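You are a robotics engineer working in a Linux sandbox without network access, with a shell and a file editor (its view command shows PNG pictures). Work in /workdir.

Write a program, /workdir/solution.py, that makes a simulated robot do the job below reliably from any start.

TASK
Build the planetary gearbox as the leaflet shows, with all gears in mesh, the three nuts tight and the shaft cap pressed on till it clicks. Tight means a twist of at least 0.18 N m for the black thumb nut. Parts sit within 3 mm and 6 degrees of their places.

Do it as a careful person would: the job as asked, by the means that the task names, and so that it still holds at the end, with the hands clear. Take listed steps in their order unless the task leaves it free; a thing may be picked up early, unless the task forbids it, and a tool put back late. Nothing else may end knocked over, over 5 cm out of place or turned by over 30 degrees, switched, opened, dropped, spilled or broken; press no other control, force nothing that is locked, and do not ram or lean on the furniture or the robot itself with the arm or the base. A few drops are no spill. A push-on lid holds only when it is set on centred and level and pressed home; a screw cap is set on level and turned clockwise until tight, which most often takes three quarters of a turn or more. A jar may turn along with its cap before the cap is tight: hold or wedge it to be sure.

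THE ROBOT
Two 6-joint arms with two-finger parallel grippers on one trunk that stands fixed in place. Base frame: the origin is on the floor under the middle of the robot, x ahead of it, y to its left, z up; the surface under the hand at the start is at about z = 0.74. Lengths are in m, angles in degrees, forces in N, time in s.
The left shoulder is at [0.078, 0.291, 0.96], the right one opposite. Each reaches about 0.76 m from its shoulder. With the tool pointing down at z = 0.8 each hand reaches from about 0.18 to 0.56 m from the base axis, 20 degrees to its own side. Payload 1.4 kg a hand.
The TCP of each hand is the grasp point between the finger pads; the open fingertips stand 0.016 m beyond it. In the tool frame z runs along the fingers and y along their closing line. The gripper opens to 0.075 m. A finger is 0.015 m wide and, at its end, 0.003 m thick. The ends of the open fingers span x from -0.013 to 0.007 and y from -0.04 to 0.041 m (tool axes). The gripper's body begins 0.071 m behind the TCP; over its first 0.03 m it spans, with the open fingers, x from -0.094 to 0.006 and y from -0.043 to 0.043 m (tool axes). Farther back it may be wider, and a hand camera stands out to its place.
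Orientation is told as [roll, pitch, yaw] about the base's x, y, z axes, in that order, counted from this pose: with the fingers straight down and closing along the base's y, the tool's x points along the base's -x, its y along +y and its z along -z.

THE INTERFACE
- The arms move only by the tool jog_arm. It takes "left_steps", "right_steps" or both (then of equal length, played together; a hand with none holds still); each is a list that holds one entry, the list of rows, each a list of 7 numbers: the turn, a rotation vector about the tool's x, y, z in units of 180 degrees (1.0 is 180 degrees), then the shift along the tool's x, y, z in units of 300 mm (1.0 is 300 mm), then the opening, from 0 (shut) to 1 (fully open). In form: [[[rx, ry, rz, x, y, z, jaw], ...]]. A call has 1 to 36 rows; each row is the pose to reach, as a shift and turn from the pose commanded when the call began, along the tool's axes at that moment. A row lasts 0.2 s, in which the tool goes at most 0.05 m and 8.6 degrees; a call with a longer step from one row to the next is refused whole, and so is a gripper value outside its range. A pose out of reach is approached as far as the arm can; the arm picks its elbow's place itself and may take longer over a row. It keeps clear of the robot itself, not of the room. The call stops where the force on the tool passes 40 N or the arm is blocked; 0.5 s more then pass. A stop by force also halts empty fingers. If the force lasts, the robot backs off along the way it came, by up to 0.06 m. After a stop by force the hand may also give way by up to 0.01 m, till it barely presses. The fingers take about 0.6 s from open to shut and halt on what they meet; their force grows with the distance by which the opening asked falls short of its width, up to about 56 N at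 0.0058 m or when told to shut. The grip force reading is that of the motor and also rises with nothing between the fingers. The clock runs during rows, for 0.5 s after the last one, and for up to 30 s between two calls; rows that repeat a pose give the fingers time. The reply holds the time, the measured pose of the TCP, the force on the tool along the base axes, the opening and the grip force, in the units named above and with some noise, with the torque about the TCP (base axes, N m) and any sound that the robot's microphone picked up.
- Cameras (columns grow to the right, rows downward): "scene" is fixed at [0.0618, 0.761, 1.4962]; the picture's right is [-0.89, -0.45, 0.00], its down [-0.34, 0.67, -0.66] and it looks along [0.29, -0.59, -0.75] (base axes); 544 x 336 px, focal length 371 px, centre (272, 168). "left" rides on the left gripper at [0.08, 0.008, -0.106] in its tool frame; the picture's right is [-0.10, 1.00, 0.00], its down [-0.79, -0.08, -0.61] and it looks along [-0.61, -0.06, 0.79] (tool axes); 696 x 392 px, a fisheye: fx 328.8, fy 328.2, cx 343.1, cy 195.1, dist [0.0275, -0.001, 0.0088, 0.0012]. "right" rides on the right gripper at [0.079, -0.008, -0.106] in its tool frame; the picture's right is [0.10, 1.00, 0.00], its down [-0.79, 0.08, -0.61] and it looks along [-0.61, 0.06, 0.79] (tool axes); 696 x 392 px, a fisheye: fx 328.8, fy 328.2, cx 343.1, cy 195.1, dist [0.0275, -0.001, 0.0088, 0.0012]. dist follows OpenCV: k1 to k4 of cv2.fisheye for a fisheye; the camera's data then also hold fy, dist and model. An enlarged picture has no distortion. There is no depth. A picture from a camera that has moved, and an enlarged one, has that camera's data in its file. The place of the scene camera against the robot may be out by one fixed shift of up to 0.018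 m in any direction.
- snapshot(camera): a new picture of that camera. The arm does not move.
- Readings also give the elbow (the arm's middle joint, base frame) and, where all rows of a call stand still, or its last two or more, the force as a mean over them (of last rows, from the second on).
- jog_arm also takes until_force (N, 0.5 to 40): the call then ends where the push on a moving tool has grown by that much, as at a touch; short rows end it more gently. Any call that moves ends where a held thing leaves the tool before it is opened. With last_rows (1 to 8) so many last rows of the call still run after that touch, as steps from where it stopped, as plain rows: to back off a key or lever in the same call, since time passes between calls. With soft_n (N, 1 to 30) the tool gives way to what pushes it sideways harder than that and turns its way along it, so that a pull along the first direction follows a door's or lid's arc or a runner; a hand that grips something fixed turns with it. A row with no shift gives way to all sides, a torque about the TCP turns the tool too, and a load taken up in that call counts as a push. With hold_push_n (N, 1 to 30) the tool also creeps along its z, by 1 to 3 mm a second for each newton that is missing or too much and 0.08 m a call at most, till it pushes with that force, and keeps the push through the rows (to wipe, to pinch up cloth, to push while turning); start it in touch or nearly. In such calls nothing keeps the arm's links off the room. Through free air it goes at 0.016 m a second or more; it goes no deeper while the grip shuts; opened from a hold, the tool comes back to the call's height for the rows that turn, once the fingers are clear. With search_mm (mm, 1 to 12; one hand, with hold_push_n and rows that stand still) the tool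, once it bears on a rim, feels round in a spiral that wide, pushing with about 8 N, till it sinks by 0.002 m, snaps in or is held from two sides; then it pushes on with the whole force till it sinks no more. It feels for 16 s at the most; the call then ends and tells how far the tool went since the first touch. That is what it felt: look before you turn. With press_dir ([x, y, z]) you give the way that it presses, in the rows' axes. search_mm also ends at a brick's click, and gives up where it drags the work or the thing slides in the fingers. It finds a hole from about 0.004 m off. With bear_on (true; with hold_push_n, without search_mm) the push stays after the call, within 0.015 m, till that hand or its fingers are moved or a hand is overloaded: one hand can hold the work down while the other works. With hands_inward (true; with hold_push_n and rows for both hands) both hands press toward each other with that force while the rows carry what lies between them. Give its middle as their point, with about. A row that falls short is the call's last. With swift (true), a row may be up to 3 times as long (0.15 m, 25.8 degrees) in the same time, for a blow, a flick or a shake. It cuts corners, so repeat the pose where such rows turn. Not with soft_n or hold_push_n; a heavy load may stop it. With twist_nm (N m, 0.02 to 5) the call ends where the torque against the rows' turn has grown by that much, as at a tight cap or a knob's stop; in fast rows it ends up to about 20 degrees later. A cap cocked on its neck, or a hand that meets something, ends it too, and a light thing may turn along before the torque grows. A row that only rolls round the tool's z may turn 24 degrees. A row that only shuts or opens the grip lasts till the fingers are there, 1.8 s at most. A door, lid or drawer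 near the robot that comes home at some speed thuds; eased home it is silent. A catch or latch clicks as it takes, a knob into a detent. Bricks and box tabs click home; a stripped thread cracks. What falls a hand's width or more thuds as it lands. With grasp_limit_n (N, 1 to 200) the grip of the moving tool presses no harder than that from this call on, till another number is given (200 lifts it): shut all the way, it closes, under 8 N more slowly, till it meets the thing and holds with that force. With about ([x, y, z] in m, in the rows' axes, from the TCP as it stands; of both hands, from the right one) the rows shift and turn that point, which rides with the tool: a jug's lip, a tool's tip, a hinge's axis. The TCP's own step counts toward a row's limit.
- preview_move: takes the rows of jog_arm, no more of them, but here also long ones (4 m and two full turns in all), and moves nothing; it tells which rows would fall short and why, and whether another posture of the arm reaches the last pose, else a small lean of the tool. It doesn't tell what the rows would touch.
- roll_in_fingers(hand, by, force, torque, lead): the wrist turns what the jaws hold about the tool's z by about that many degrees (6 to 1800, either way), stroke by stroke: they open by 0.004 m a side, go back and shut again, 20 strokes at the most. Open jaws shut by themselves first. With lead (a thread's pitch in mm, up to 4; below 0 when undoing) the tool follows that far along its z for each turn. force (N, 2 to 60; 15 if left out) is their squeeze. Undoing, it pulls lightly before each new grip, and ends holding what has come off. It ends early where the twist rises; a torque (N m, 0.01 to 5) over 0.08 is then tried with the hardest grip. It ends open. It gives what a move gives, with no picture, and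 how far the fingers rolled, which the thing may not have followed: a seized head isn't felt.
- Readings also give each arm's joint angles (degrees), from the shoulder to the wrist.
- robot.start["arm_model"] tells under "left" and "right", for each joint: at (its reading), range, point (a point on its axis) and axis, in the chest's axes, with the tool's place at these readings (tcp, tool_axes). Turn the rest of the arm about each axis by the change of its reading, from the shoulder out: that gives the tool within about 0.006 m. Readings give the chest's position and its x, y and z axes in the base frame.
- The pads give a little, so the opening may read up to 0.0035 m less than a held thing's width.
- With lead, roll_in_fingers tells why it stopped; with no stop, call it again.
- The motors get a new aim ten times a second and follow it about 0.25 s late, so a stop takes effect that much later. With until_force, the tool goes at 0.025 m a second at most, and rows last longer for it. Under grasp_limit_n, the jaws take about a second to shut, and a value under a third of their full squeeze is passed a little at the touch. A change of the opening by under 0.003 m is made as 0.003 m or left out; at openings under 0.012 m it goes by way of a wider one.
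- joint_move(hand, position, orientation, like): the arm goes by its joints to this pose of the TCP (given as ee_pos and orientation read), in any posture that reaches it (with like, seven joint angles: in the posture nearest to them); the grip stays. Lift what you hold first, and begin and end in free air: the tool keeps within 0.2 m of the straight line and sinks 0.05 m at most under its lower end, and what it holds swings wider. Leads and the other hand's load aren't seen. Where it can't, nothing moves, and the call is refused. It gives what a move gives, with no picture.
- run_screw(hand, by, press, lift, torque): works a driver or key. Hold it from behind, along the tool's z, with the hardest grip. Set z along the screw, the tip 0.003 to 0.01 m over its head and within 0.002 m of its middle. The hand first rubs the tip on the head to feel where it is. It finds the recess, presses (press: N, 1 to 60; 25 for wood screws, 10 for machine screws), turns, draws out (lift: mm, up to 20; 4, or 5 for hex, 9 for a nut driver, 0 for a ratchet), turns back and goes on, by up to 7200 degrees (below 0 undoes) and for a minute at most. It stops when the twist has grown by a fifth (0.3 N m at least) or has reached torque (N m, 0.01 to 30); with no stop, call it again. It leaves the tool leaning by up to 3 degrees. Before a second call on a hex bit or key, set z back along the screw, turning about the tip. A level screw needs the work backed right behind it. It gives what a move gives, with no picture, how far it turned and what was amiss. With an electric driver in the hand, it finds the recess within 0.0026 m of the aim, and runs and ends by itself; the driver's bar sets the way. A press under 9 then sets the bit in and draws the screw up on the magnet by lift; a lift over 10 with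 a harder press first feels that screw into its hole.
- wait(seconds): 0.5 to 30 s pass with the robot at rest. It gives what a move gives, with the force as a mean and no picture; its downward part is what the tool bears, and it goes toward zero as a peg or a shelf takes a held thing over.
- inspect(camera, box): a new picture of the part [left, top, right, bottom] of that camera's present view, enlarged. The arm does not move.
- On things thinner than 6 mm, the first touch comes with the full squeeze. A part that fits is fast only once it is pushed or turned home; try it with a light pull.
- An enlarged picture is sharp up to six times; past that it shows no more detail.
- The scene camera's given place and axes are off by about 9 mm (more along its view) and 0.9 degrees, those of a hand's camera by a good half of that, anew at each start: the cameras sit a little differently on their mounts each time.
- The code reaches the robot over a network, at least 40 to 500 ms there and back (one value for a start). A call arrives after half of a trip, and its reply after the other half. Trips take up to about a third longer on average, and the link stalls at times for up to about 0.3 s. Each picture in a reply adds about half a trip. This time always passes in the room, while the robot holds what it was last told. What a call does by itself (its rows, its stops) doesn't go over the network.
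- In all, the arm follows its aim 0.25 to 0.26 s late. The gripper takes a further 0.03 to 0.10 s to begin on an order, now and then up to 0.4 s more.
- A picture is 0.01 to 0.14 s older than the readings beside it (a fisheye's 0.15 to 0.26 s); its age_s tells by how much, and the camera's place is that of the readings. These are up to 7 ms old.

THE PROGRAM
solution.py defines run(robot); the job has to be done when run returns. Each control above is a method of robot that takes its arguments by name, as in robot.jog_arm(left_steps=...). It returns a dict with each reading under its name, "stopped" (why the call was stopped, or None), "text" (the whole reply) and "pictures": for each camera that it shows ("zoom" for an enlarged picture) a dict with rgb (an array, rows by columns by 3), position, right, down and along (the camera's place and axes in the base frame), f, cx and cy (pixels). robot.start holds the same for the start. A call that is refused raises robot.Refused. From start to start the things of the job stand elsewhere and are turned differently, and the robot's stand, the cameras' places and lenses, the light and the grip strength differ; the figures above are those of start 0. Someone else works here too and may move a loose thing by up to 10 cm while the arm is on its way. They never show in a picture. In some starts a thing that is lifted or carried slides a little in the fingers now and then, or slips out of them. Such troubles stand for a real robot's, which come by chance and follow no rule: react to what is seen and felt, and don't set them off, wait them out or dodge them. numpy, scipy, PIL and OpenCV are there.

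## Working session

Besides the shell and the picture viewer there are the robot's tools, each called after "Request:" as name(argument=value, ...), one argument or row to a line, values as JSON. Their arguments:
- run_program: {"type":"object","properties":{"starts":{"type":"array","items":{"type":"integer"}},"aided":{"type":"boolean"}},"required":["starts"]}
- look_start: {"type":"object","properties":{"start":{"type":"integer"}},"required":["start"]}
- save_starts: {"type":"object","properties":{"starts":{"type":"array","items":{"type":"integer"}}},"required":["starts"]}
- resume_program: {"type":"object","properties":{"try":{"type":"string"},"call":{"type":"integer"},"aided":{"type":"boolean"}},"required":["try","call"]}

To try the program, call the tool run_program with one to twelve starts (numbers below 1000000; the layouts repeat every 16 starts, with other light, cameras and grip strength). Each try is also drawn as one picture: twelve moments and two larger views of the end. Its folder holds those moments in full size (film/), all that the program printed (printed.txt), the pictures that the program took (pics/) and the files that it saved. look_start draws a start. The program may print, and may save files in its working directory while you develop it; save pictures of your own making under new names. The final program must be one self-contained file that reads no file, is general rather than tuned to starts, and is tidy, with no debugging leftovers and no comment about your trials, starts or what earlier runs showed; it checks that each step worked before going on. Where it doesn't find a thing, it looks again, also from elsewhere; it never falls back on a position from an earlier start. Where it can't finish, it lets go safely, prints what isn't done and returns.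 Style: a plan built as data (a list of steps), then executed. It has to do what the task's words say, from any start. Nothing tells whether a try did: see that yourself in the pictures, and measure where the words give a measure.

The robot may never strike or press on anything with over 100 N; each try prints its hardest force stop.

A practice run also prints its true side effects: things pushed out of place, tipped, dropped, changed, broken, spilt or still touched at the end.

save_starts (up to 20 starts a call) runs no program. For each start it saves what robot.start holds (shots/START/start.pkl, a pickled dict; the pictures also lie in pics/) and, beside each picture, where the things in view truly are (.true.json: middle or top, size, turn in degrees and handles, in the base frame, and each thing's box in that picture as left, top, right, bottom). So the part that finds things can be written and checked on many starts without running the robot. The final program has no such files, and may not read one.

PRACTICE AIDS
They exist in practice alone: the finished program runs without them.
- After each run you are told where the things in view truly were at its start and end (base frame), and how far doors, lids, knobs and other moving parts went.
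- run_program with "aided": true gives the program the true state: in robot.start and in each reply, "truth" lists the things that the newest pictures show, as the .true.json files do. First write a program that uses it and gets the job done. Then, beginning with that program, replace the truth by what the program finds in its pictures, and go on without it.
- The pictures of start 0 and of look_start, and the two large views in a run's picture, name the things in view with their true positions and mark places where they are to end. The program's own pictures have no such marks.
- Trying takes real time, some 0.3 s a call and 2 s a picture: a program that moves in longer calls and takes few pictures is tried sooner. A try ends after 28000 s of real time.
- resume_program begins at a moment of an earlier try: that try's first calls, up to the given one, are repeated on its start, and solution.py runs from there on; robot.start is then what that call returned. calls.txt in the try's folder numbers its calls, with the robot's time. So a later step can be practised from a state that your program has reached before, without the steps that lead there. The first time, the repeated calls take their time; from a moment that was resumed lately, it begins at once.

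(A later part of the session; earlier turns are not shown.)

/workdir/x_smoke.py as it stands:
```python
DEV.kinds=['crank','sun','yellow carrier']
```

Request:
run_program(
  starts=[0,3,6,9],
)

```text
start 0: the program ran to its end; ended at 373 s after 169 calls; force stops 0; side effects: none; picture: runs/040_start0/film.png
truly, at the start (base frame, m): gearbox base middle [0.459, 0.153, 0.795], turned -80.0 degrees; red planet carrier middle [0.341, 0.321, 0.758], turned -81.0 degrees; yellow planet carrier middle [0.511, 0.327, 0.767], turned -106.0 degrees; ring gear middle [0.36, 0.48, 0.758], turned -119.0 degrees; planet gear middle [0.337, -0.01, 0.753], turned -90.0 degrees; planet gear middle [0.337, -0.078, 0.753], turned -73.0 degrees; planet gear middle [0.337, -0.146, 0.753], turned -56.0 degrees; ring gear middle [0.509, 0.492, 0.758], turned -91.0 degrees; planet gear middle [0.405, -0.014, 0.753], turned -81.0 degrees; planet gear middle [0.405, -0.082, 0.753], turned -64.0 degrees; planet gear middle [0.405, -0.15, 0.753], turned -47.0 degrees; sun gear middle [0.34, -0.22, 0.767], turned -90.0 degrees; gearbox bridge middle [0.512, -0.185, 0.748], turned -82.0 degrees; crank handle middle [0.551, -0.074, 0.76], turned -148.0 degrees; white spacer middle [0.404, 0.389, 0.749], turned -91.0 degrees; white spacer middle [0.425, 0.341, 0.749], turned -91.0 degrees
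truly, at the end (base frame, m): gearbox base middle [0.459, 0.153, 0.795], turned -80.0 degrees; red planet carrier middle [0.341, 0.321, 0.758], turned -81.0 degrees; yellow planet carrier middle [0.529, 0.321, 0.767], turned -105.0 degrees; ring gear middle [0.36, 0.48, 0.758], turned -119.0 degrees; planet gear middle [0.337, -0.01, 0.753], turned -90.0 degrees; planet gear middle [0.337, -0.078, 0.753], turned -73.0 degrees; planet gear middle [0.337, -0.146, 0.753], turned -56.0 degrees; ring gear middle [0.509, 0.492, 0.758], turned -91.0 degrees; planet gear middle [0.405, -0.014, 0.753], turned -81.0 degrees; planet gear middle [0.405, -0.082, 0.753], turned -64.0 degrees; planet gear middle [0.405, -0.15, 0.753], turned -47.0 degrees; sun gear middle [0.333, -0.211, 0.767], turned 65.0 degrees; gearbox bridge middle [0.512, -0.185, 0.748], turned -82.0 degrees; crank handle middle [0.54, -0.129, 0.76], turned -141.0 degrees; white spacer middle [0.404, 0.389, 0.749], turned -91.0 degrees; white spacer middle [0.425, 0.341, 0.749], turned -91.0 degrees
88 crank the crank isn't seen where it was
96 crank found as [0] astray []
96 crank stands; astray []
106 sun the sun has slipped from the fingers
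117 sun found as [104] astray []
123 sun the sun has slipped from the fingers
135 sun found as [104] astray []
150 sun stands; astray []
160 yellow carrier the yellow carrier has slipped from the fingers
168 yellow carrier found as [0] astray []
168 yellow carrier stands; astray []
steps done 1 of 26 cpu 69

start 3: the program ran to its end; ended at 396 s after 196 calls; force stops 2, the hardest at 40 N; side effects: none; picture: runs/040_start3/film.png
truly, at the start (base frame, m): gearbox base middle [0.381, 0.172, 0.795], turned -8.0 degrees; red planet carrier middle [0.299, 0.358, 0.758], turned -81.0 degrees; yellow planet carrier middle [0.469, 0.365, 0.767], turned -106.0 degrees; ring gear middle [0.318, 0.517, 0.758], turned -119.0 degrees; planet gear middle [0.287, -0.01, 0.753], turned -90.0 degrees; planet gear middle [0.287, -0.078, 0.753], turned -73.0 degrees; planet gear middle [0.287, -0.146, 0.753], turned -56.0 degrees; ring gear middle [0.467, 0.53, 0.758], turned -91.0 degrees; planet gear middle [0.355, -0.014, 0.753], turned -81.0 degrees; planet gear middle [0.355, -0.082, 0.753], turned -64.0 degrees; planet gear middle [0.355, -0.15, 0.753], turned -47.0 degrees; sun gear middle [0.29, -0.22, 0.767], turned -90.0 degrees; gearbox bridge middle [0.462, -0.185, 0.748], turned -82.0 degrees; crank handle middle [0.489, -0.03, 0.76], turned -68.0 degrees; white spacer middle [0.362, 0.427, 0.749], turned -91.0 degrees; white spacer middle [0.384, 0.379, 0.749], turned -91.0 degrees
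truly, at the end (base frame, m): gearbox base middle [0.381, 0.172, 0.795], turned -8.0 degrees; red planet carrier middle [0.299, 0.358, 0.758], turned -81.0 degrees; yellow planet carrier middle [0.484, 0.372, 0.767], turned 128.0 degrees; ring gear middle [0.318, 0.517, 0.758], turned -119.0 degrees; planet gear middle [0.287, -0.01, 0.753], turned -90.0 degrees; planet gear middle [0.287, -0.078, 0.753], turned -73.0 degrees; planet gear middle [0.287, -0.146, 0.753], turned -56.0 degrees; ring gear middle [0.467, 0.53, 0.758], turned -91.0 degrees; planet gear middle [0.355, -0.014, 0.753], turned -81.0 degrees; planet gear middle [0.355, -0.082, 0.753], turned -64.0 degrees; planet gear middle [0.355, -0.15, 0.753], turned -47.0 degrees; sun gear middle [0.29, -0.22, 0.767], turned -90.0 degrees; gearbox bridge middle [0.462, -0.185, 0.748], turned -82.0 degrees; crank handle middle [0.48, -0.147, 0.756], turned -103.0 degrees; white spacer middle [0.362, 0.427, 0.749], turned -91.0 degrees; white spacer middle [0.384, 0.379, 0.749], turned -91.0 degrees
89 crank the crank has slipped from the fingers
98 crank found as [157] astray []
104 crank the arm was stopped on its way
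114 crank found as [157] astray []
121 crank row 24 steps farther than a row can; nothing moved
124 sun the sun doesn't lie as it did
165 sun found as [0] astray ['crank']
165 sun stands; astray ['crank']
174 yellow carrier the yellow carrier has slipped from the fingers
182 yellow carrier found as [71] astray []
195 yellow carrier stands; astray []
steps done 1 of 26 cpu 66

start 6: the program ran to its end; ended at 341 s after 182 calls; force stops 0; side effects: none; picture: runs/040_start6/film.png
truly, at the start (base frame, m): gearbox base middle [0.482, 0.09, 0.795], turned 8.0 degrees; red planet carrier middle [0.405, 0.331, 0.758], turned -88.0 degrees; yellow planet carrier middle [0.574, 0.316, 0.767], turned -113.0 degrees; ring gear middle [0.444, 0.487, 0.758], turned -126.0 degrees; planet gear middle [0.387, -0.06, 0.753], turned -90.0 degrees; planet gear middle [0.387, -0.128, 0.753], turned -73.0 degrees; planet gear middle [0.387, -0.196, 0.753], turned -56.0 degrees; ring gear middle [0.594, 0.48, 0.758], turned -98.0 degrees; planet gear middle [0.455, -0.064, 0.753], turned -81.0 degrees; planet gear middle [0.455, -0.132, 0.753], turned -64.0 degrees; planet gear middle [0.455, -0.2, 0.753], turned -47.0 degrees; sun gear middle [0.39, -0.27, 0.767], turned -90.0 degrees; gearbox bridge middle [0.562, -0.235, 0.748], turned -82.0 degrees; crank handle middle [0.605, -0.093, 0.76], turned 51.0 degrees; white spacer middle [0.476, 0.391, 0.749], turned -98.0 degrees; white spacer middle [0.491, 0.341, 0.749], turned -98.0 degrees
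truly, at the end (base frame, m): gearbox base middle [0.482, 0.09, 0.795], turned 8.0 degrees; red planet carrier middle [0.405, 0.331, 0.758], turned -88.0 degrees; yellow planet carrier middle [0.574, 0.315, 0.767], turned -113.0 degrees; ring gear middle [0.444, 0.487, 0.758], turned -126.0 degrees; planet gear middle [0.387, -0.06, 0.753], turned -90.0 degrees; planet gear middle [0.387, -0.128, 0.753], turned -73.0 degrees; planet gear middle [0.387, -0.196, 0.753], turned -56.0 degrees; ring gear middle [0.594, 0.48, 0.758], turned -98.0 degrees; planet gear middle [0.455, -0.064, 0.753], turned -81.0 degrees; planet gear middle [0.455, -0.132, 0.753], turned -64.0 degrees; planet gear middle [0.455, -0.2, 0.753], turned -47.0 degrees; sun gear middle [0.388, -0.274, 0.767], turned -106.0 degrees; gearbox bridge middle [0.562, -0.235, 0.748], turned -82.0 degrees; crank handle middle [0.605, -0.093, 0.76], turned 51.0 degrees; white spacer middle [0.476, 0.391, 0.749], turned -98.0 degrees; white spacer middle [0.491, 0.341, 0.749], turned -98.0 degrees
123 crank the crank has slipped from the fingers
130 crank found as [0] astray []
130 crank stands; astray []
139 sun the sun has slipped from the fingers
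153 sun found as [104] astray []
166 sun stands; astray []
175 yellow carrier the yellow carrier has slipped from the fingers
181 yellow carrier found as [0] astray []
181 yellow carrier stands; astray []
steps done 1 of 26 cpu 64

start 9: the program ran to its end; ended at 384 s after 180 calls; force stops 0; side effects: none; picture: runs/040_start9/film.png
truly, at the start (base frame, m): gearbox base middle [0.469, 0.001, 0.795], turned -103.0 degrees; red planet carrier middle [0.294, 0.225, 0.758], turned -87.0 degrees; yellow planet carrier middle [0.464, 0.214, 0.767], turned -112.0 degrees; ring gear middle [0.33, 0.381, 0.758], turned -125.0 degrees; planet gear middle [0.287, -0.16, 0.753], turned -90.0 degrees; planet gear middle [0.287, -0.228, 0.753], turned -73.0 degrees; planet gear middle [0.287, -0.296, 0.753], turned -56.0 degrees; ring gear middle [0.48, 0.378, 0.758], turned -97.0 degrees; planet gear middle [0.355, -0.164, 0.753], turned -81.0 degrees; planet gear middle [0.355, -0.232, 0.753], turned -64.0 degrees; planet gear middle [0.355, -0.3, 0.753], turned -47.0 degrees; sun gear middle [0.29, -0.37, 0.767], turned -90.0 degrees; gearbox bridge middle [0.462, -0.335, 0.748], turned -82.0 degrees; crank handle middle [0.502, -0.179, 0.76], turned -94.0 degrees; white spacer middle [0.364, 0.287, 0.749], turned -97.0 degrees; white spacer middle [0.381, 0.236, 0.749], turned -97.0 degrees
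truly, at the end (base frame, m): gearbox base middle [0.469, 0.001, 0.795], turned -103.0 degrees; red planet carrier middle [0.294, 0.225, 0.758], turned -87.0 degrees; yellow planet carrier middle [0.466, 0.201, 0.767], turned -53.0 degrees; ring gear middle [0.33, 0.381, 0.758], turned -125.0 degrees; planet gear middle [0.287, -0.16, 0.753], turned -90.0 degrees; planet gear middle [0.287, -0.228, 0.753], turned -73.0 degrees; planet gear middle [0.287, -0.296, 0.753], turned -56.0 degrees; ring gear middle [0.48, 0.378, 0.758], turned -97.0 degrees; planet gear middle [0.355, -0.164, 0.753], turned -81.0 degrees; planet gear middle [0.355, -0.232, 0.753], turned -64.0 degrees; planet gear middle [0.355, -0.3, 0.753], turned -47.0 degrees; sun gear middle [0.282, -0.376, 0.767], turned 171.0 degrees; gearbox bridge middle [0.462, -0.335, 0.748], turned -82.0 degrees; crank handle middle [0.502, -0.164, 0.76], turned 169.0 degrees; white spacer middle [0.364, 0.287, 0.749], turned -97.0 degrees; white spacer middle [0.381, 0.236, 0.749], turned -97.0 degrees
97 crank the crank has slipped from the fingers
103 crank found as [90] astray []
116 crank stands; astray []
126 sun the sun has slipped from the fingers
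134 sun found as [104] astray []
148 sun stands; astray []
158 yellow carrier the yellow carrier has slipped from the fingers
166 yellow carrier found as [71] astray []
179 yellow carrier stands; astray []
steps done 1 of 26 cpu 70
```

```bash
cd /workdir; awk -F'[][ ]' '$2>=95 && $2<=124' runs/040_start3/dev.txt | cut -c1-290; echo; awk -F'[][ ]' '$2>=117 && $2<=124' runs/040_start0/dev.txt | cut -c1-260
```

```text
[95 178s]    jog_arm left 12  [274.5 445.7 965.6] [-0.2, -3.5, 27.2] F [-3.9, -1.8, -2.2] T [0.02, 0.0, -0.05] gap 74.9 0.1 
[95 178s]      lag [0.47 1.13 1.37] [ 0.16  0.02 -0.11]
[96 182s]    jog_arm right 17  [431.7   4.8 966.1] [5.8, -15.5, 5.7] F [-5.7, -4.1, -3.3] T [0.06, -0.06, -0.03] gap 7.9 0.1 
[96 182s]      lag [0.89 0.92 2.19] [ 0.36 -0.37  0.17]
[97 182s]      crept [ 0.25  0.37  0.05  0.05 -0.02  0.05]
[98 182s]      crept [-0.04  0.02 -0.1  -0.01 -0.01 -0.  ]
[98 182s] fit 78 r crank score 0.29 n 406 d [-11.34  20.56   2.27   0.07  -0.   -46.77] at [560.7  -21.46 744.77] yaw -115.3 (0.9s)
[98 182s] fit 79 r crank score 0.31 n 404 d [ 1.36 -2.11  1.43 -0.39  0.32 -1.5 ] at [558.21 -21.79 747.57] yaw -116.8 (0.3s)
[98 182s] fit 80 r crank score 0.41 n 368 d [ -4.01 -21.43   4.72   0.04   0.04  91.39] at [567.29 -33.02 747.22] yaw -150.7 (0.9s)
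[98 182s] fit 81 r crank score 0.51 n 407 d [-35.19 -17.81  -1.05  -0.65  -0.18 143.81] at [578.71 -62.26 741.45] yaw -98.2 (0.8s)
[98 182s] fit 82 r crank score 0.77 n 366 d [ -3.32  -7.03  -3.26   0.07   0.36 -49.77] at [553.55 -39.17 739.24] yaw 68.2 (0.7s)
[98 182s] colour red 4 0.86 0.90
[98 182s] fit 83 r crank score 0.77 n 366 d [ 0.08 -0.2  -3.49 -0.2   0.3   0.08] at [553.77 -39.18 739.01] yaw 68.3 (0.2s)
[98 182s] WAY UP 157 65 right 36 [471.64 -16.35 742.92] 144.57250479766134
[99 191s]    jog_arm right 17  [564.8 -10.3 826.8] [-1.9, -41.8, 67.1] F [-0.7, -0.8, 1.6] T [-0.02, -0.03, -0.02] gap 37.0 0.0 
[99 191s]      lag [-0.96  0.38  0.79] [ 0.03 -0.07 -0.17]
[100 191s]      crept [-0.82 -0.01  0.81 -0.01  0.07 -0.05]
[100 191s] fit 84 r crank score 0.79 n 352 d [-2.83  2.94  0.68  0.13  0.75 -0.83] at [550.15 -40.35 739.99] yaw 67.4 (0.2s)
[101 195s]    jog_arm right 10 {'until_force': 30} [563.   -9.8 784.8] [-1.3, -41.3, 66.3] F [-3.4, -1.1, 3.4] T [-0.12, 0.01, -0.06] gap 37.0 0.1 
[101 195s]      lag [0.34 1.21 4.17] [0.13 0.13 0.3 ]
[102 196s]    jog_arm right 1  [563.1 -10.4 784.1] [-1.5, -41.6, 66.4] F [3.2, 1.5, 4.0] T [-0.27, 0.23, -0.04] gap 28.4 56.4 
[103 200s]    jog_arm right 13  [562.3 -12.  907.3] [-1.3, -41.4, 66.3] F [3.4, 1.2, -0.8] T [0.0, 0.01, 0.01] gap 28.4 56.4 
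[103 200s]      lag [-0.66  0.1  -1.78] [-0.11  0.23  0.03]
[104 204s]    jog_arm right 24  [527.6 -13.9 818.9] [4.0, -24.6, 77.1] F [5.4, 3.1, -2.5] T [-0.04, 0.07, -0.01] gap 28.4 56.4 right hand out of reach, approached as far as the arm can: row 7 (row 7: the arm can't take that pose from this posture; short by 0.003 m and 3.0 degrees) | stops 
[104 204s]      lag [0. 0. 0.] [0. 0. 0.]
[105 207s]    jog_arm right 9  [532.  -12.6 904.6] [-1.6, -28.7, 79.5] F [8.9, 4.4, 0.3] T [0.01, -0.09, 0.01] gap 28.4 55.9 stops so far: 2, the hardest at 40 N | stopped in row 9 (right hand): the force on the tool passed its limit at 40 N (the readings are from after the stop); the comm
[105 207s]      lag [0. 0. 0.] [0. 0. 0.]
[106 210s]    jog_arm right 16  [488.9   6.8 915.3] [9.8, -39.5, -8.4] F [0.7, 0.3, 1.8] T [0.02, -0.03, 0.02] gap 28.4 56.0 stops so far: 2, the hardest at 40 N
[106 210s]      lag [-1.3   0.01  4.35] [-0.    0.46  0.28]
[107 212s]    jog_arm right 7  [485.6   5.8 807.2] [9.6, -39.4, -8.4] F [-1.0, 0.0, 1.0] T [-0.01, 0.0, 0.0] gap 28.4 56.2 stops so far: 2, the hardest at 40 N
[107 212s]      lag [-4.28 -3.11 -1.03] [-0.16  0.56  0.15]
[108 215s]    jog_arm right 11 {'until_force': 20} [485.1   6.5 787.3] [9.2, -39.5, -8.2] F [-2.3, -2.6, 10.1] T [-0.16, 0.41, 0.05] gap 28.4 56.5 stops so far: 2, the hardest at 40 N
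[108 215s]      lag [-4.65 -2.87  3.45] [-0.49  0.5   0.1 ]
[109 216s]    jog_arm right 1  [484.4   5.8 784.1] [9.0, -39.4, -8.1] F [0.2, 0.1, 2.4] T [-0.02, 0.06, 0.01] gap 36.3 0.0 stops so far: 2, the hardest at 40 N
[110 220s]    jog_arm right 13  [481.3   1.7 905.5] [8.2, -38.9, -7.5] F [0.6, 0.6, -1.4] T [-0.02, 0.01, 0.0] gap 36.3 0.1 stops so far: 2, the hardest at 40 N
[110 220s]      lag [-3.56 -1.58 -2.95] [-0.52  0.6   0.09]
[111 221s]    jog_arm right 3  [479.9   0.6 907.9] [8.1, -38.6, -7.5] F [-1.5, -1.4, -0.3] T [-0.01, -0.03, -0.01] gap 36.3 0.1 stops so far: 2, the hardest at 40 N
[112 224s]    jog_arm right 15  [ 282.6 -453.6  970.5] [-0.9, -6.6, -33.6] F [-1.6, 1.6, -1.1] T [-0.03, 0.01, -0.02] gap 36.3 0.1 stops so far: 2, the hardest at 40 N
[112 224s]      lag [-2.22 -1.38  1.27] [-0.27  0.14 -0.06]
[113 228s]    jog_arm left 13  [397.9 154.5 895. ] [-2.2, 6.6, -24.8] F [-4.1, 1.8, 0.0] T [-0.04, -0.03, 0.0] gap 74.9 0.1 stops so far: 2, the hardest at 40 N
[113 228s]      lag [1.84 0.5  0.71] [-0.17 -0.21  0.3 ]
[114 228s]      crept [-0.29  0.19 -0.05 -0.02  0.03 -0.02]
[114 228s] fit 85 l base score 0.81 n 1122 d [-0.04 -0.94 -0.14 -0.08  0.01 -0.08] at [369.49 171.92 741.76] yaw -39.1 (0.2s)
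[114 228s] WAY UP 157 80 right 44 [471.64 -16.35 742.92] 144.57250479766134
[115 232s]    jog_arm left 12  [274.  445.9 964.5] [-0.2, -3.4, 27.2] F [-1.3, -0.6, -2.2] T [0.05, -0.03, 0.0] gap 74.9 0.1 stops so far: 2, the hardest at 40 N
[115 232s]      lag [-0.15  1.16  0.53] [ 0.13  0.11 -0.06]
[116 237s]    jog_arm right 19  [484.1   8.9 834.4] [12.5, -47.3, -11.5] F [0.5, -0.7, 1.1] T [0.04, 0.02, 0.02] gap 36.3 0.1 stops so far: 2, the hardest at 40 N
[116 237s]      lag [0.22 0.44 1.8 ] [ 0.26  0.23 -0.23]
[117 237s]      crept [ 0.21  0.1  -0.26  0.04  0.01 -0.01]
[117 237s] fit 86 r crank score 0.76 n 331 d [-7.42 -3.04  0.85  0.33  0.91 -0.59] at [464.22 -19.39 743.77] yaw -0.6 (0.2s)
[118 240s]    jog_arm right 10 {'until_force': 30} [476.3   6.2 786.1] [12.1, -47.2, -11.1] F [-0.2, -1.0, 1.0] T [-0.04, 0.05, 0.03] gap 36.3 0.0 stops so far: 2, the hardest at 40 N
[118 240s]      lag [-0.39 -0.02  0.09] [-0.33 -0.25  0.35]
[119 242s]    jog_arm right 1  [476.7   5.7 785.6] [12.2, -47.1, -11.5] F [-2.0, -1.5, 0.8] T [-0.01, -0.03, 0.0] gap 28.4 55.9 stops so far: 2, the hardest at 40 N
[120 245s]    jog_arm right 13  [477.5   2.5 910.1] [12.1, -47.0, -11.4] F [1.3, -0.5, -1.8] T [-0.02, -0.05, -0.02] gap 28.4 55.6 stops so far: 2, the hardest at 40 N
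[120 245s]      lag [-0.07 -0.55 -1.57] [-0.02  0.14  0.03]
[122 251s]    jog_arm right 26  [ 289.4 -209.3  838.4] [-6.0, -10.8, 116.8] F [-1.7, 0.1, 1.5] T [0.02, 0.02, -0.05] gap 33.3 0.0 heard: thud | stops so far: 2, the hardest at 40 N
[122 251s]      lag [0.53 0.39 1.36] [-0.01 -0.03  0.01]
[123 251s]      crept [-1.1  -1.14  0.61 -0.02  0.12  0.02]
[124 251s]      crept [ 0.  0.  0. -0.  0.  0.]
[124 251s] fit 87 r sun score 0.76 n 499 d [-3.26 -3.15 -0.37  0.15  0.06 -0.31] at [ 276.63 -223.68  742.01] yaw -1.1 (0.3s)

[117 244s]      crept [-0.   -0.01 -0.    0.   -0.   -0.  ]
[117 244s] fit 99 r sun score 0.64 n 527 d [ 0.81  0.11  0.84  0.02 -0.26  0.3 ] at [ 341.03 -257.09  745.25] yaw 93.9 (0.2s)
[117 244s] fit 100 r sun score 0.64 n 527 d [ 0.81  0.11  0.84  0.02 -0.26  0.3 ] at [ 341.03 -257.09  745.25] yaw 93.9 (0.2s)
[117 244s] WAY UP 104 80 right 44 [ 340.36 -219.71  743.3 ] -94.01483764164618
[118 252s]    jog_arm right 17  [ 341.6 -245.5  816.1] [1.1, -43.3, 95.8] F [-0.4, 0.0, 2.2] T [0.0, 0.02, -0.02] gap 49.0 0.1 
[118 252s]      lag [ 0.23 -0.78 -0.  ] [ 0.02 -0.04  0.17]
[119 252s]      crept [-1.24 -0.97  0.97 -0.05 -0.04 -0.01]
[120 252s]      crept [-0.01  0.   -0.01 -0.   -0.01  0.  ]
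[120 252s] fit 101 r sun score 0.70 n 544 d [ 0.67  0.76 -0.91  0.28 -0.24 -0.03] at [ 340.21 -256.92  744.15] yaw 93.7 (0.2s)
[121 257s]    jog_arm right 10 {'until_force': 30} [ 341.6 -244.2  770.3] [1.0, -43.3, 96.0] F [-1.3, 0.0, 1.6] T [-0.01, 0.01, -0.02] gap 49.0 0.1 
[121 257s]      lag [ 0.86 -0.21  0.98] [-0.06 -0.36  0.33]
[122 258s]    jog_arm right 1  [ 341.8 -243.8  769.8] [1.3, -43.2, 95.8] F [1.3, -0.2, 2.1] T [-0.15, -0.07, 0.02] gap 32.1 55.8 
[123 259s]    jog_arm right 13  [ 341.3 -243.8  813.7] [1.3, -43.3, 95.8] F [0.3, 0.1, -3.9] T [-0.03, -0.07, 0.0] gap 0.0 40.7 stopped in row 5 (right hand): the held thing left the tool; the commanded pose is now the measured one
[124 261s]    jog_arm right 1  [ 341.4 -244.   813.4] [1.3, -43.3, 95.8] F [0.0, -0.4, -0.4] T [-0.03, 0.01, 0.0] gap 8.0 0.0 
```

```bash
cd /workdir && ls && wc -l src/*.py && cat cfg.py && cat build.py
```

```text
__pycache__
build.py
cfg.py
crop.py
dev.py
e1.py
e2.py
e3.py
e4.py
e5.py
ed.py
f1.py
gv.py
hooks.py
lg.py
load.py
m_collect.py
m_dev.py
m_survey.py
m_wig.py
m_x.py
mem.log
mk.py
mont.py
pics
runs
shots
sol_037_dev.py
solution.py
solution_dev_v8.py
solution_final_v9.py
src
src_v1
src_v2
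src_v3
src_v4
src_v5
src_v6
src_v7
src_v8
src_v9
start0
t1.py
t10.py
t11.py
t12.py
t13.py
t14.py
t15.py
t16.py
t17.py
t18.py
t19.py
t2.py
t20.py
t21.py
t22.py
t23.py
t24.py
t25.py
t26.py
t27.py
t28.py
t29.py
t3.py
t30.py
t31.py
t32.py
t33.py
t34.py
t35.py
t36.py
t37.py
t38.py
t39.py
t4.py
t40.py
t41.py
t42.py
t43.py
t44.py
t45.py
t46.py
t47.py
t48.py
t49.py
t5.py
t50.py
t51.py
t52.py
t53.py
t54.py
t55.py
t6.py
t7.py
t8.py
t9.py
v
x1.py
x2.py
x3.py
x4.py
x5.py
x6.py
x_cap.py
x_drop.py
x_smoke.py
z_main.py
   89 src/a_geom.py
  176 src/b_shape.py
   80 src/c_parts.py
  189 src/d_fit.py
   87 src/e_hand.py
  311 src/f_arm.py
   95 src/g_spots.py
  284 src/h_scene.py
  116 src/i_ways.py
  355 src/j_work.py
   97 src/k_fasten.py
   56 src/m_plan.py
 1935 total
attempts=8; stop=1; extra='x_smoke.py'
"""build.py main.py [nohooks] -> solution.py"""
import glob,sys
parts=[open(f).read().rstrip()+'\n' for f in sorted(glob.glob('/workdir/src/[a-y]_*.py'))]
clean='--clean' in sys.argv
extra=[open(f).read().rstrip()+'\n' for f in sys.argv[1:] if f!='--clean']
if clean: parts=[''.join(l for l in p.splitlines(True) if not l.strip().startswith('dlog(')) for p in parts]
open('/workdir/solution.py','w').write('\n\n'.join(parts+extra))
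import builtins,symtable
def check(text):
    top=symtable.symtable(text,'solution.py','exec'); known={s.get_name() for s in top.get_symbols() if s.is_assigned() or s.is_imported() or s.is_namespace()}|set(dir(builtins))
    def walk(t):
        for s in t.get_symbols():
            if s.is_referenced() and (s.is_global() or t is top) and s.get_name() not in known|{'fix','extra'}: print('UNDEFINED',s.get_name(),'in',t.get_name())
        for c in t.get_children(): walk(c)
    walk(top)
check(open('/workdir/solution.py').read())
```

```bash
cd /workdir && cat src/f_arm.py
```

```text
# ------------------------------------------------------------------ what is believed of the arms and the parts


class Trouble(Exception):
    """A step didn't go as meant."""


class Belief:
    """One Gaussian over all the small corrections: the arms' errors and the places of the parts."""

    def __init__(self):
        self.mean, self.spread = np.zeros(0), np.zeros((0, 0))

    def add(self, sigmas):
        slot = np.arange(len(sigmas)) + len(self.mean)
        self.mean = np.r_[self.mean, np.zeros(len(sigmas))]
        self.spread = block_diag(self.spread, np.diag(np.square(sigmas)))
        return slot

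    def renew(self, slot, sigmas, kept=0.0):
        """Forgets all but a share of what was known of some corrections."""
        self.mean[slot] *= kept
        self.spread[slot] *= kept
        self.spread[:, slot] *= kept
        self.loosen(slot, np.sqrt(1 - kept ** 2) * np.asarray(sigmas))

    def loosen(self, slot, sigmas):
        self.spread[slot, slot] += np.square(sigmas)

    def derive(self, slot, slopes, sigmas):
        """Makes some corrections stand for a linear function of all of them, and then some."""
        change = np.eye(len(self.mean))
        change[slot] = slopes
        self.mean[slot], self.spread = 0, change @ self.spread @ change.T
        self.loosen(slot, sigmas)

    def slopes(self, seen, slots):
        """How the pose that the function seen returns is nudged by each correction."""
        now, slopes = seen(), np.zeros((6, len(self.mean)))
        for k in set(slots):
            self.mean[k] += 1e-3
            slopes[:, k] = difference(seen(), now) / 1e-3
            self.mean[k] -= 1e-3
        return slopes

    def absorb(self, slopes, before, step, after):
        """Takes in that a pose, expected with the spread before, lay a step away with the spread after."""
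        gain = self.spread @ slopes.T @ np.linalg.inv(before)
        self.mean += gain @ step
        self.spread -= gain @ (before - after) @ gain.T
        self.spread = (self.spread + self.spread.T) / 2


class Body:
    """A part, at a pose that is told from what it rests on: the room, another part or a hand."""

    def __init__(self, belief, kind):
        self.belief, self.kind, self.shape = belief, kind, SHAPES[kind]
        self.slot = belief.add(np.zeros(6))
        self.parent, self.anchor = None, pose()
        self.lost_at, self.seat, self.wound = None, None, 0.0  # where it went astray, where it sits, degrees screwed on

    def attach(self, parent, at, sigmas):
        self.parent, self.anchor = parent, inverse(parent.at()) @ at if parent else at
        self.belief.renew(self.slot, sigmas)

    def gripped(self, arm, centre, sigmas):
        """Passes into a hand, whose fingers push a point of the part into the middle between them."""
        slopes = self.belief.slopes(lambda: inverse(arm.at()) @ self.at(), [*arm.slots(), *self.slots()])
        held = inverse(arm.at()) @ self.at()
        closing = held[1, :3]
        slopes[:3] -= np.outer(closing, closing @ slopes[:3])
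        self.parent, self.anchor = arm, shifted(held, (0, -apply(held, centre)[1], 0))
        self.belief.derive(self.slot, slopes, sigmas)

    def fallen(self):
        return isinstance(self.shape, Fallen)

    def local(self):
        return nudged(self.anchor, self.belief.mean[self.slot])

    def at(self):
        return self.parent.at() @ self.local() if self.parent else self.local()

    def slots(self):
        return [*self.slot, *(self.parent.slots() if self.parent else ())]


# ------------------------------------------------------------------ the arms

UPPER_ARM, FOREARM, WRIST, ELBOW_OFFSET = 264.0, 252.3, 73.9, 13.75
TOOL_FROM_WRIST = np.array([44.0, 0.0, 166.4])
ARM_ERRORS = [8, 8, 5, 1, 1, 0.5, 0.3, 0.6, 0.6, 2.5, 1.5, 3, 1.5, 1.5]  # footing, joint zeros, sag of the wrist
MOUNT_ERRORS = [4.5, 4.5, 7, 0.5, 0.5, 0.5]
JOINT_PLAY = [0.08, 0.04, 0.05, 0.08, 0.08, 0.1]
ELBOW_STEP = 8.0  # degrees a row
LEAST_BEND, WRIST_LIMIT = 14.0, 86.0
PICTURE_AGE = 0.3  # s


def unit(degrees, a, b):
    return np.cos(np.radians(degrees)) * a + np.sin(np.radians(degrees)) * b


def arccos(value):
    return np.degrees(np.arccos(np.clip(value, -1, 1)))


def arctan(y, x):
    return np.degrees(np.arctan2(y, x))


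def camera_of(picture):
    axes = Rotation.from_matrix(np.c_[picture["right"], picture["down"], picture["along"]])
    return pose(1000 * np.asarray(picture["position"]), axes.as_matrix())


class Arm:
    """An arm that is told true poses; it commands the readings that its learnt errors call for."""

    def __init__(self, robot, side, belief):
        self.robot, self.side, self.belief = robot, side, belief
        self.sign = 1 if side == "left" else -1
        self.shoulder = 1000 * np.array(robot.start["chest position"]) + (60, 300 * self.sign, 0)
        self.errors, self.mount_error, self.play = (belief.add(s) for s in (ARM_ERRORS, MOUNT_ERRORS, JOINT_PLAY))
        self.heard, self.mishaps = [], []
        self.read(robot.wait(seconds=0.5))
        self.lens = robot.snapshot(camera=side)["pictures"][side]
        self.mount = inverse(self.reading) @ camera_of(self.lens)
        self.command, self.opening = self.reading, JAW
        self.load, self.grip, self.adrift = None, None, False

    def read(self, reply):
        bank, pitch, yaw = reply[self.side + "_orientation"]
        self.reading = pose(1000 * np.array(reply[self.side + "_ee_pos"]), attitude(yaw, -pitch, bank))
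        self.gap = 1000 * reply[self.side + "_finger_gap"]
        self.force = np.array(reply[self.side + "_contact_force"])
        self.torque = np.array(reply[self.side + "_wrist_torque"])
        self.heard += [line for line in reply["text"].splitlines() if line.startswith("heard")]

    def posture(self, tool):
        """The bend of elbow and wrist and the roll for a reading of the tool, and each joint's point and axis."""
        x, _, z = tool[:3, :3].T
        wrist = apply(tool, -TOOL_FROM_WRIST)
        out = (wrist - self.shoulder) * (1, 1, 0)
        out /= norm(out)
        across = np.array([-out[1], out[0], 0])
        pitch = arctan(z @ out, z[2]) % 360
        shoulder, knuckle = self.shoulder + 20 * out, wrist - WRIST * unit(pitch, UP, out)
        span = knuckle - shoulder
        bend = arccos((span @ span - UPPER_ARM ** 2 - FOREARM ** 2) / (2 * UPPER_ARM * FOREARM))
        rise = arctan(span @ out, span[2]) - arccos((UPPER_ARM ** 2 + span @ span - FOREARM ** 2) / (2 * UPPER_ARM * norm(span)))
        swing = unit(pitch + 90, UP, out)
        roll = arctan(x @ np.cross(z, swing), x @ swing)
        axes = [(self.shoulder, UP), (shoulder, across), (shoulder + UPPER_ARM * unit(rise, UP, out), across),
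                (knuckle, across), (wrist, swing), (wrist, z)]
        return (bend, pitch - rise - bend - ELBOW_OFFSET, roll), axes

    def true(self, reading):
        """Where the tool really is at a reading."""
        errors = self.belief.mean[self.errors]
        _, axes = self.posture(reading)
        weight_at = apply(reading, (-44, 0, -96))
        sag = [errors[12 + k] * np.cross(weight_at - point, -0.009 * UP) @ axis for k, (point, axis) in enumerate(axes[3:5])]
        turns = errors[6:12] + self.belief.mean[self.play] + [0, 0, 0, *sag, 0]
        for (point, axis), turn in zip(axes[::-1], turns[::-1]):
            reading = turned(reading, axis * turn, point)
        return shifted(turned(reading, errors[3:6], self.shoulder), errors[:3])

    def reading_for(self, tool, rounds=3):
        reading = tool
        for _ in range(rounds):
            reading = reading @ inverse(self.true(reading)) @ tool
        return reading

    def ease(self, tool):
        """Degrees to spare before a joint's limit at a true pose; below zero it is out of reach."""
        reading = self.reading_for(tool, 1)
        (bend, pitch, roll), _ = self.posture(reading)
        if reading[0, 3] < 170:
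            return -90.0
        return min(bend - LEAST_BEND, 148 - bend, WRIST_LIMIT - abs(pitch), 115 - abs(roll))

    def relieved(self, tool):
        """A pose with the fingers swung about their tips as far as the wrist's limit calls for."""
        for _ in range(4):
            (_, pitch, _), axes = self.posture(self.reading_for(tool, 1))
            if abs(pitch) > WRIST_LIMIT + 1:
                tool = turned(tool, -0.8 * (pitch - np.sign(pitch) * WRIST_LIMIT) * axes[3][1], tool[:3, 3])
            else:
                break
        return tool

    def overhead(self, tool, level):
        """Where the hand rises to from a pose: straight up to a level or, at the end of its reach, on a slant."""
        rise, inward = max(level - tool[2, 3], 0), -np.r_[polar(1, self.bearing(tool[:3, 3])), 0]
        ends = [shifted(tool, rise * (UP + slant * inward)) for slant in np.arange(0, 0.4, 0.03)]
        return next((end for end in ends if self.posture(self.reading_for(end, 1))[0][0] > LEAST_BEND), ends[0])

    def dislike(self, tool):
        """The cost of a pose for being like those at which something went wrong."""
        return 1.5 * sum(norm(bad[:2, 3] - tool[:2, 3]) < 40 and norm(rotvec(inverse(bad) @ tool)) < 16 for bad in self.mishaps)

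    def at(self):
        return self.true(self.reading)

    def slots(self):
        return [*self.errors, *self.play]

    def camera(self):
        return self.at() @ nudged(self.mount, self.belief.mean[self.mount_error])

    def bearing(self, point):
        return arctan(*(point - self.shoulder)[1::-1])

    def aim(self):
        """The true pose that was last asked for."""
        return self.true(self.command)

    def take_bearings(self, share=0.5):
        """In free air: makes up for a share of the arm's lag, or for all of it if a stop has left the command unknown."""
        lag = difference(self.reading, self.command)
        self.command, self.adrift = nudged(self.command, lag if self.adrift or norm(lag) > 14 else share * lag), False

    def holds(self, width):
        return width - 3.5 < self.gap < width + 1

    def follow(self, path, rest=1, **options):
        """Goes through true poses and openings of the fingers, one a row, and returns the last reply."""
        start, reading, aims = self.reading, self.command, []
        for entry in [*path, *path[-1:] * rest]:
            if np.isscalar(entry):
                self.opening = float(np.clip(entry, 0, JAW))
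            else:
                reading = self.reading_for(entry)
            aims.append((reading, self.opening))
        while aims:
            steps = [(difference(reading, self.command), opening) for reading, opening in aims[:36]]
            count = next((k for k, (step, _) in enumerate(steps) if norm(step[3:]) > 168), len(steps))
            rows = [[*step[3:] / 180, *step[:3] / 300, opening / JAW] for step, opening in steps[:count]]
            reply = self.robot.jog_arm(**{self.side + "_steps": [rows]}, **options)
            self.read(reply)
            cut_short = bool(reply["stopped"]) or "out of reach" in reply["text"]
            self.command, aims = (self.reading, []) if cut_short else (aims[count - 1][0], aims[count:])
            self.adrift |= cut_short
        self.belief.renew(self.play, JOINT_PLAY, 0.85 * np.exp(-norm(difference(self.reading, start)) / 100))
        if self.load and self.opening == 0 and self.gap < self.grip.width - 4:
            raise Trouble(f"the {self.load.kind} has slipped from the fingers")
        if cut_short and not reply["stopped"] and norm(difference(self.reading, reading)) > 8:
            raise Trouble("a pose is out of the arm's reach")
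        return reply

    def line(self, start, end, stride, swing):
        """Poses from start to end, at most a stride (mm) and a swing (degrees) apart."""
        a, b = angles_of(start), angles_of(end)
        for angles, tool in ((a, start), (b, end)):
            angles[0] = self.bearing(tool[:3, 3]) + wrap(angles[0] - self.bearing(tool[:3, 3]))

        def between(share):
            tool = pose(start[:3, 3] + share * (end[:3, 3] - start[:3, 3]), attitude(*(a + share * (b - a))))
            return self.relieved(tool) if 0 < share < 1 else tool

        shares = np.linspace(0, 1, 5 + int(norm(difference(end, start)) / 25))
        marks = [between(share) for share in shares]
        steps = np.array([difference(after, before) for before, after in zip(marks, marks[1:])])
        bends = np.diff([self.posture(mark)[0][0] for mark in marks])
        rows = np.max([norm(steps[:, :3]) / stride, norm(steps[:, 3:]) / swing, np.abs(bends) / ELBOW_STEP], axis=0) + 1e-6
        ends = np.linspace(0, rows.sum(), int(rows.sum()) + 2)[1:]
        return [between(share) for share in np.interp(ends, np.r_[0, rows.cumsum()], shares)]

    def move(self, *stations, stride=30.0, swing=7.0, dwell=1, **options):
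        """Goes in straight lines through some poses, dwelling at each for some rows."""
        path, here = [], self.aim()
        for station in stations:
            if norm(difference(station, here)) > 0.5 or (station is stations[-1] and not path):
                path += [*path[-1:] * dwell, *self.line(here, station, stride, swing)]
                here = station
        return self.follow(path, **options)

    def set_opening(self, opening):
        self.follow([opening], rest=0)

    def pixels(self, points):
        """Where points show in the fisheye's picture."""
        seen = apply(inverse(self.camera()), points)
        aside = norm(seen[..., :2]) + 1e-9
        angle = np.arctan2(aside, seen[..., 2])
        angle = angle * np.polyval([*self.lens["dist"][::-1], 1], angle ** 2)
        return (angle / aside)[..., None] * seen[..., :2] * (self.lens["f"], self.lens["fy"]) + (self.lens["cx"], self.lens["cy"])

    def picture(self, control, name, **options):
        """A picture that was exposed with the arm at rest."""
        for _ in range(3):
            time.sleep(PICTURE_AGE)
            picture = control(camera=self.side, **options)["pictures"][name]
            before, self.reading = self.reading, camera_of(picture) @ inverse(self.mount)
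            dlog("     crept", difference(self.reading, before))
            if norm(difference(self.reading, before)) < 1.5:
                break
        return picture

    def overview(self):
        return self.picture(self.robot.snapshot, self.side)["rgb"]

    def look(self, point, radius):
        """An enlarged picture of the ball round a point, or of the nearest that the camera sees."""
        size = np.array(self.lens["rgb"].shape[1::-1])
        half = np.clip(self.lens["f"] * np.arctan2(radius, norm(point - self.camera()[:3, 3])), 58, size[1] / 2)
        middle = np.clip(self.pixels(point), half, size - half)
        zoom = self.picture(self.robot.inspect, "zoom", box=[int(v) for v in (*(middle - half), *(middle + half))])
        return View(zoom["rgb"], zoom["f"], zoom["cx"], zoom["cy"], self.camera())
```

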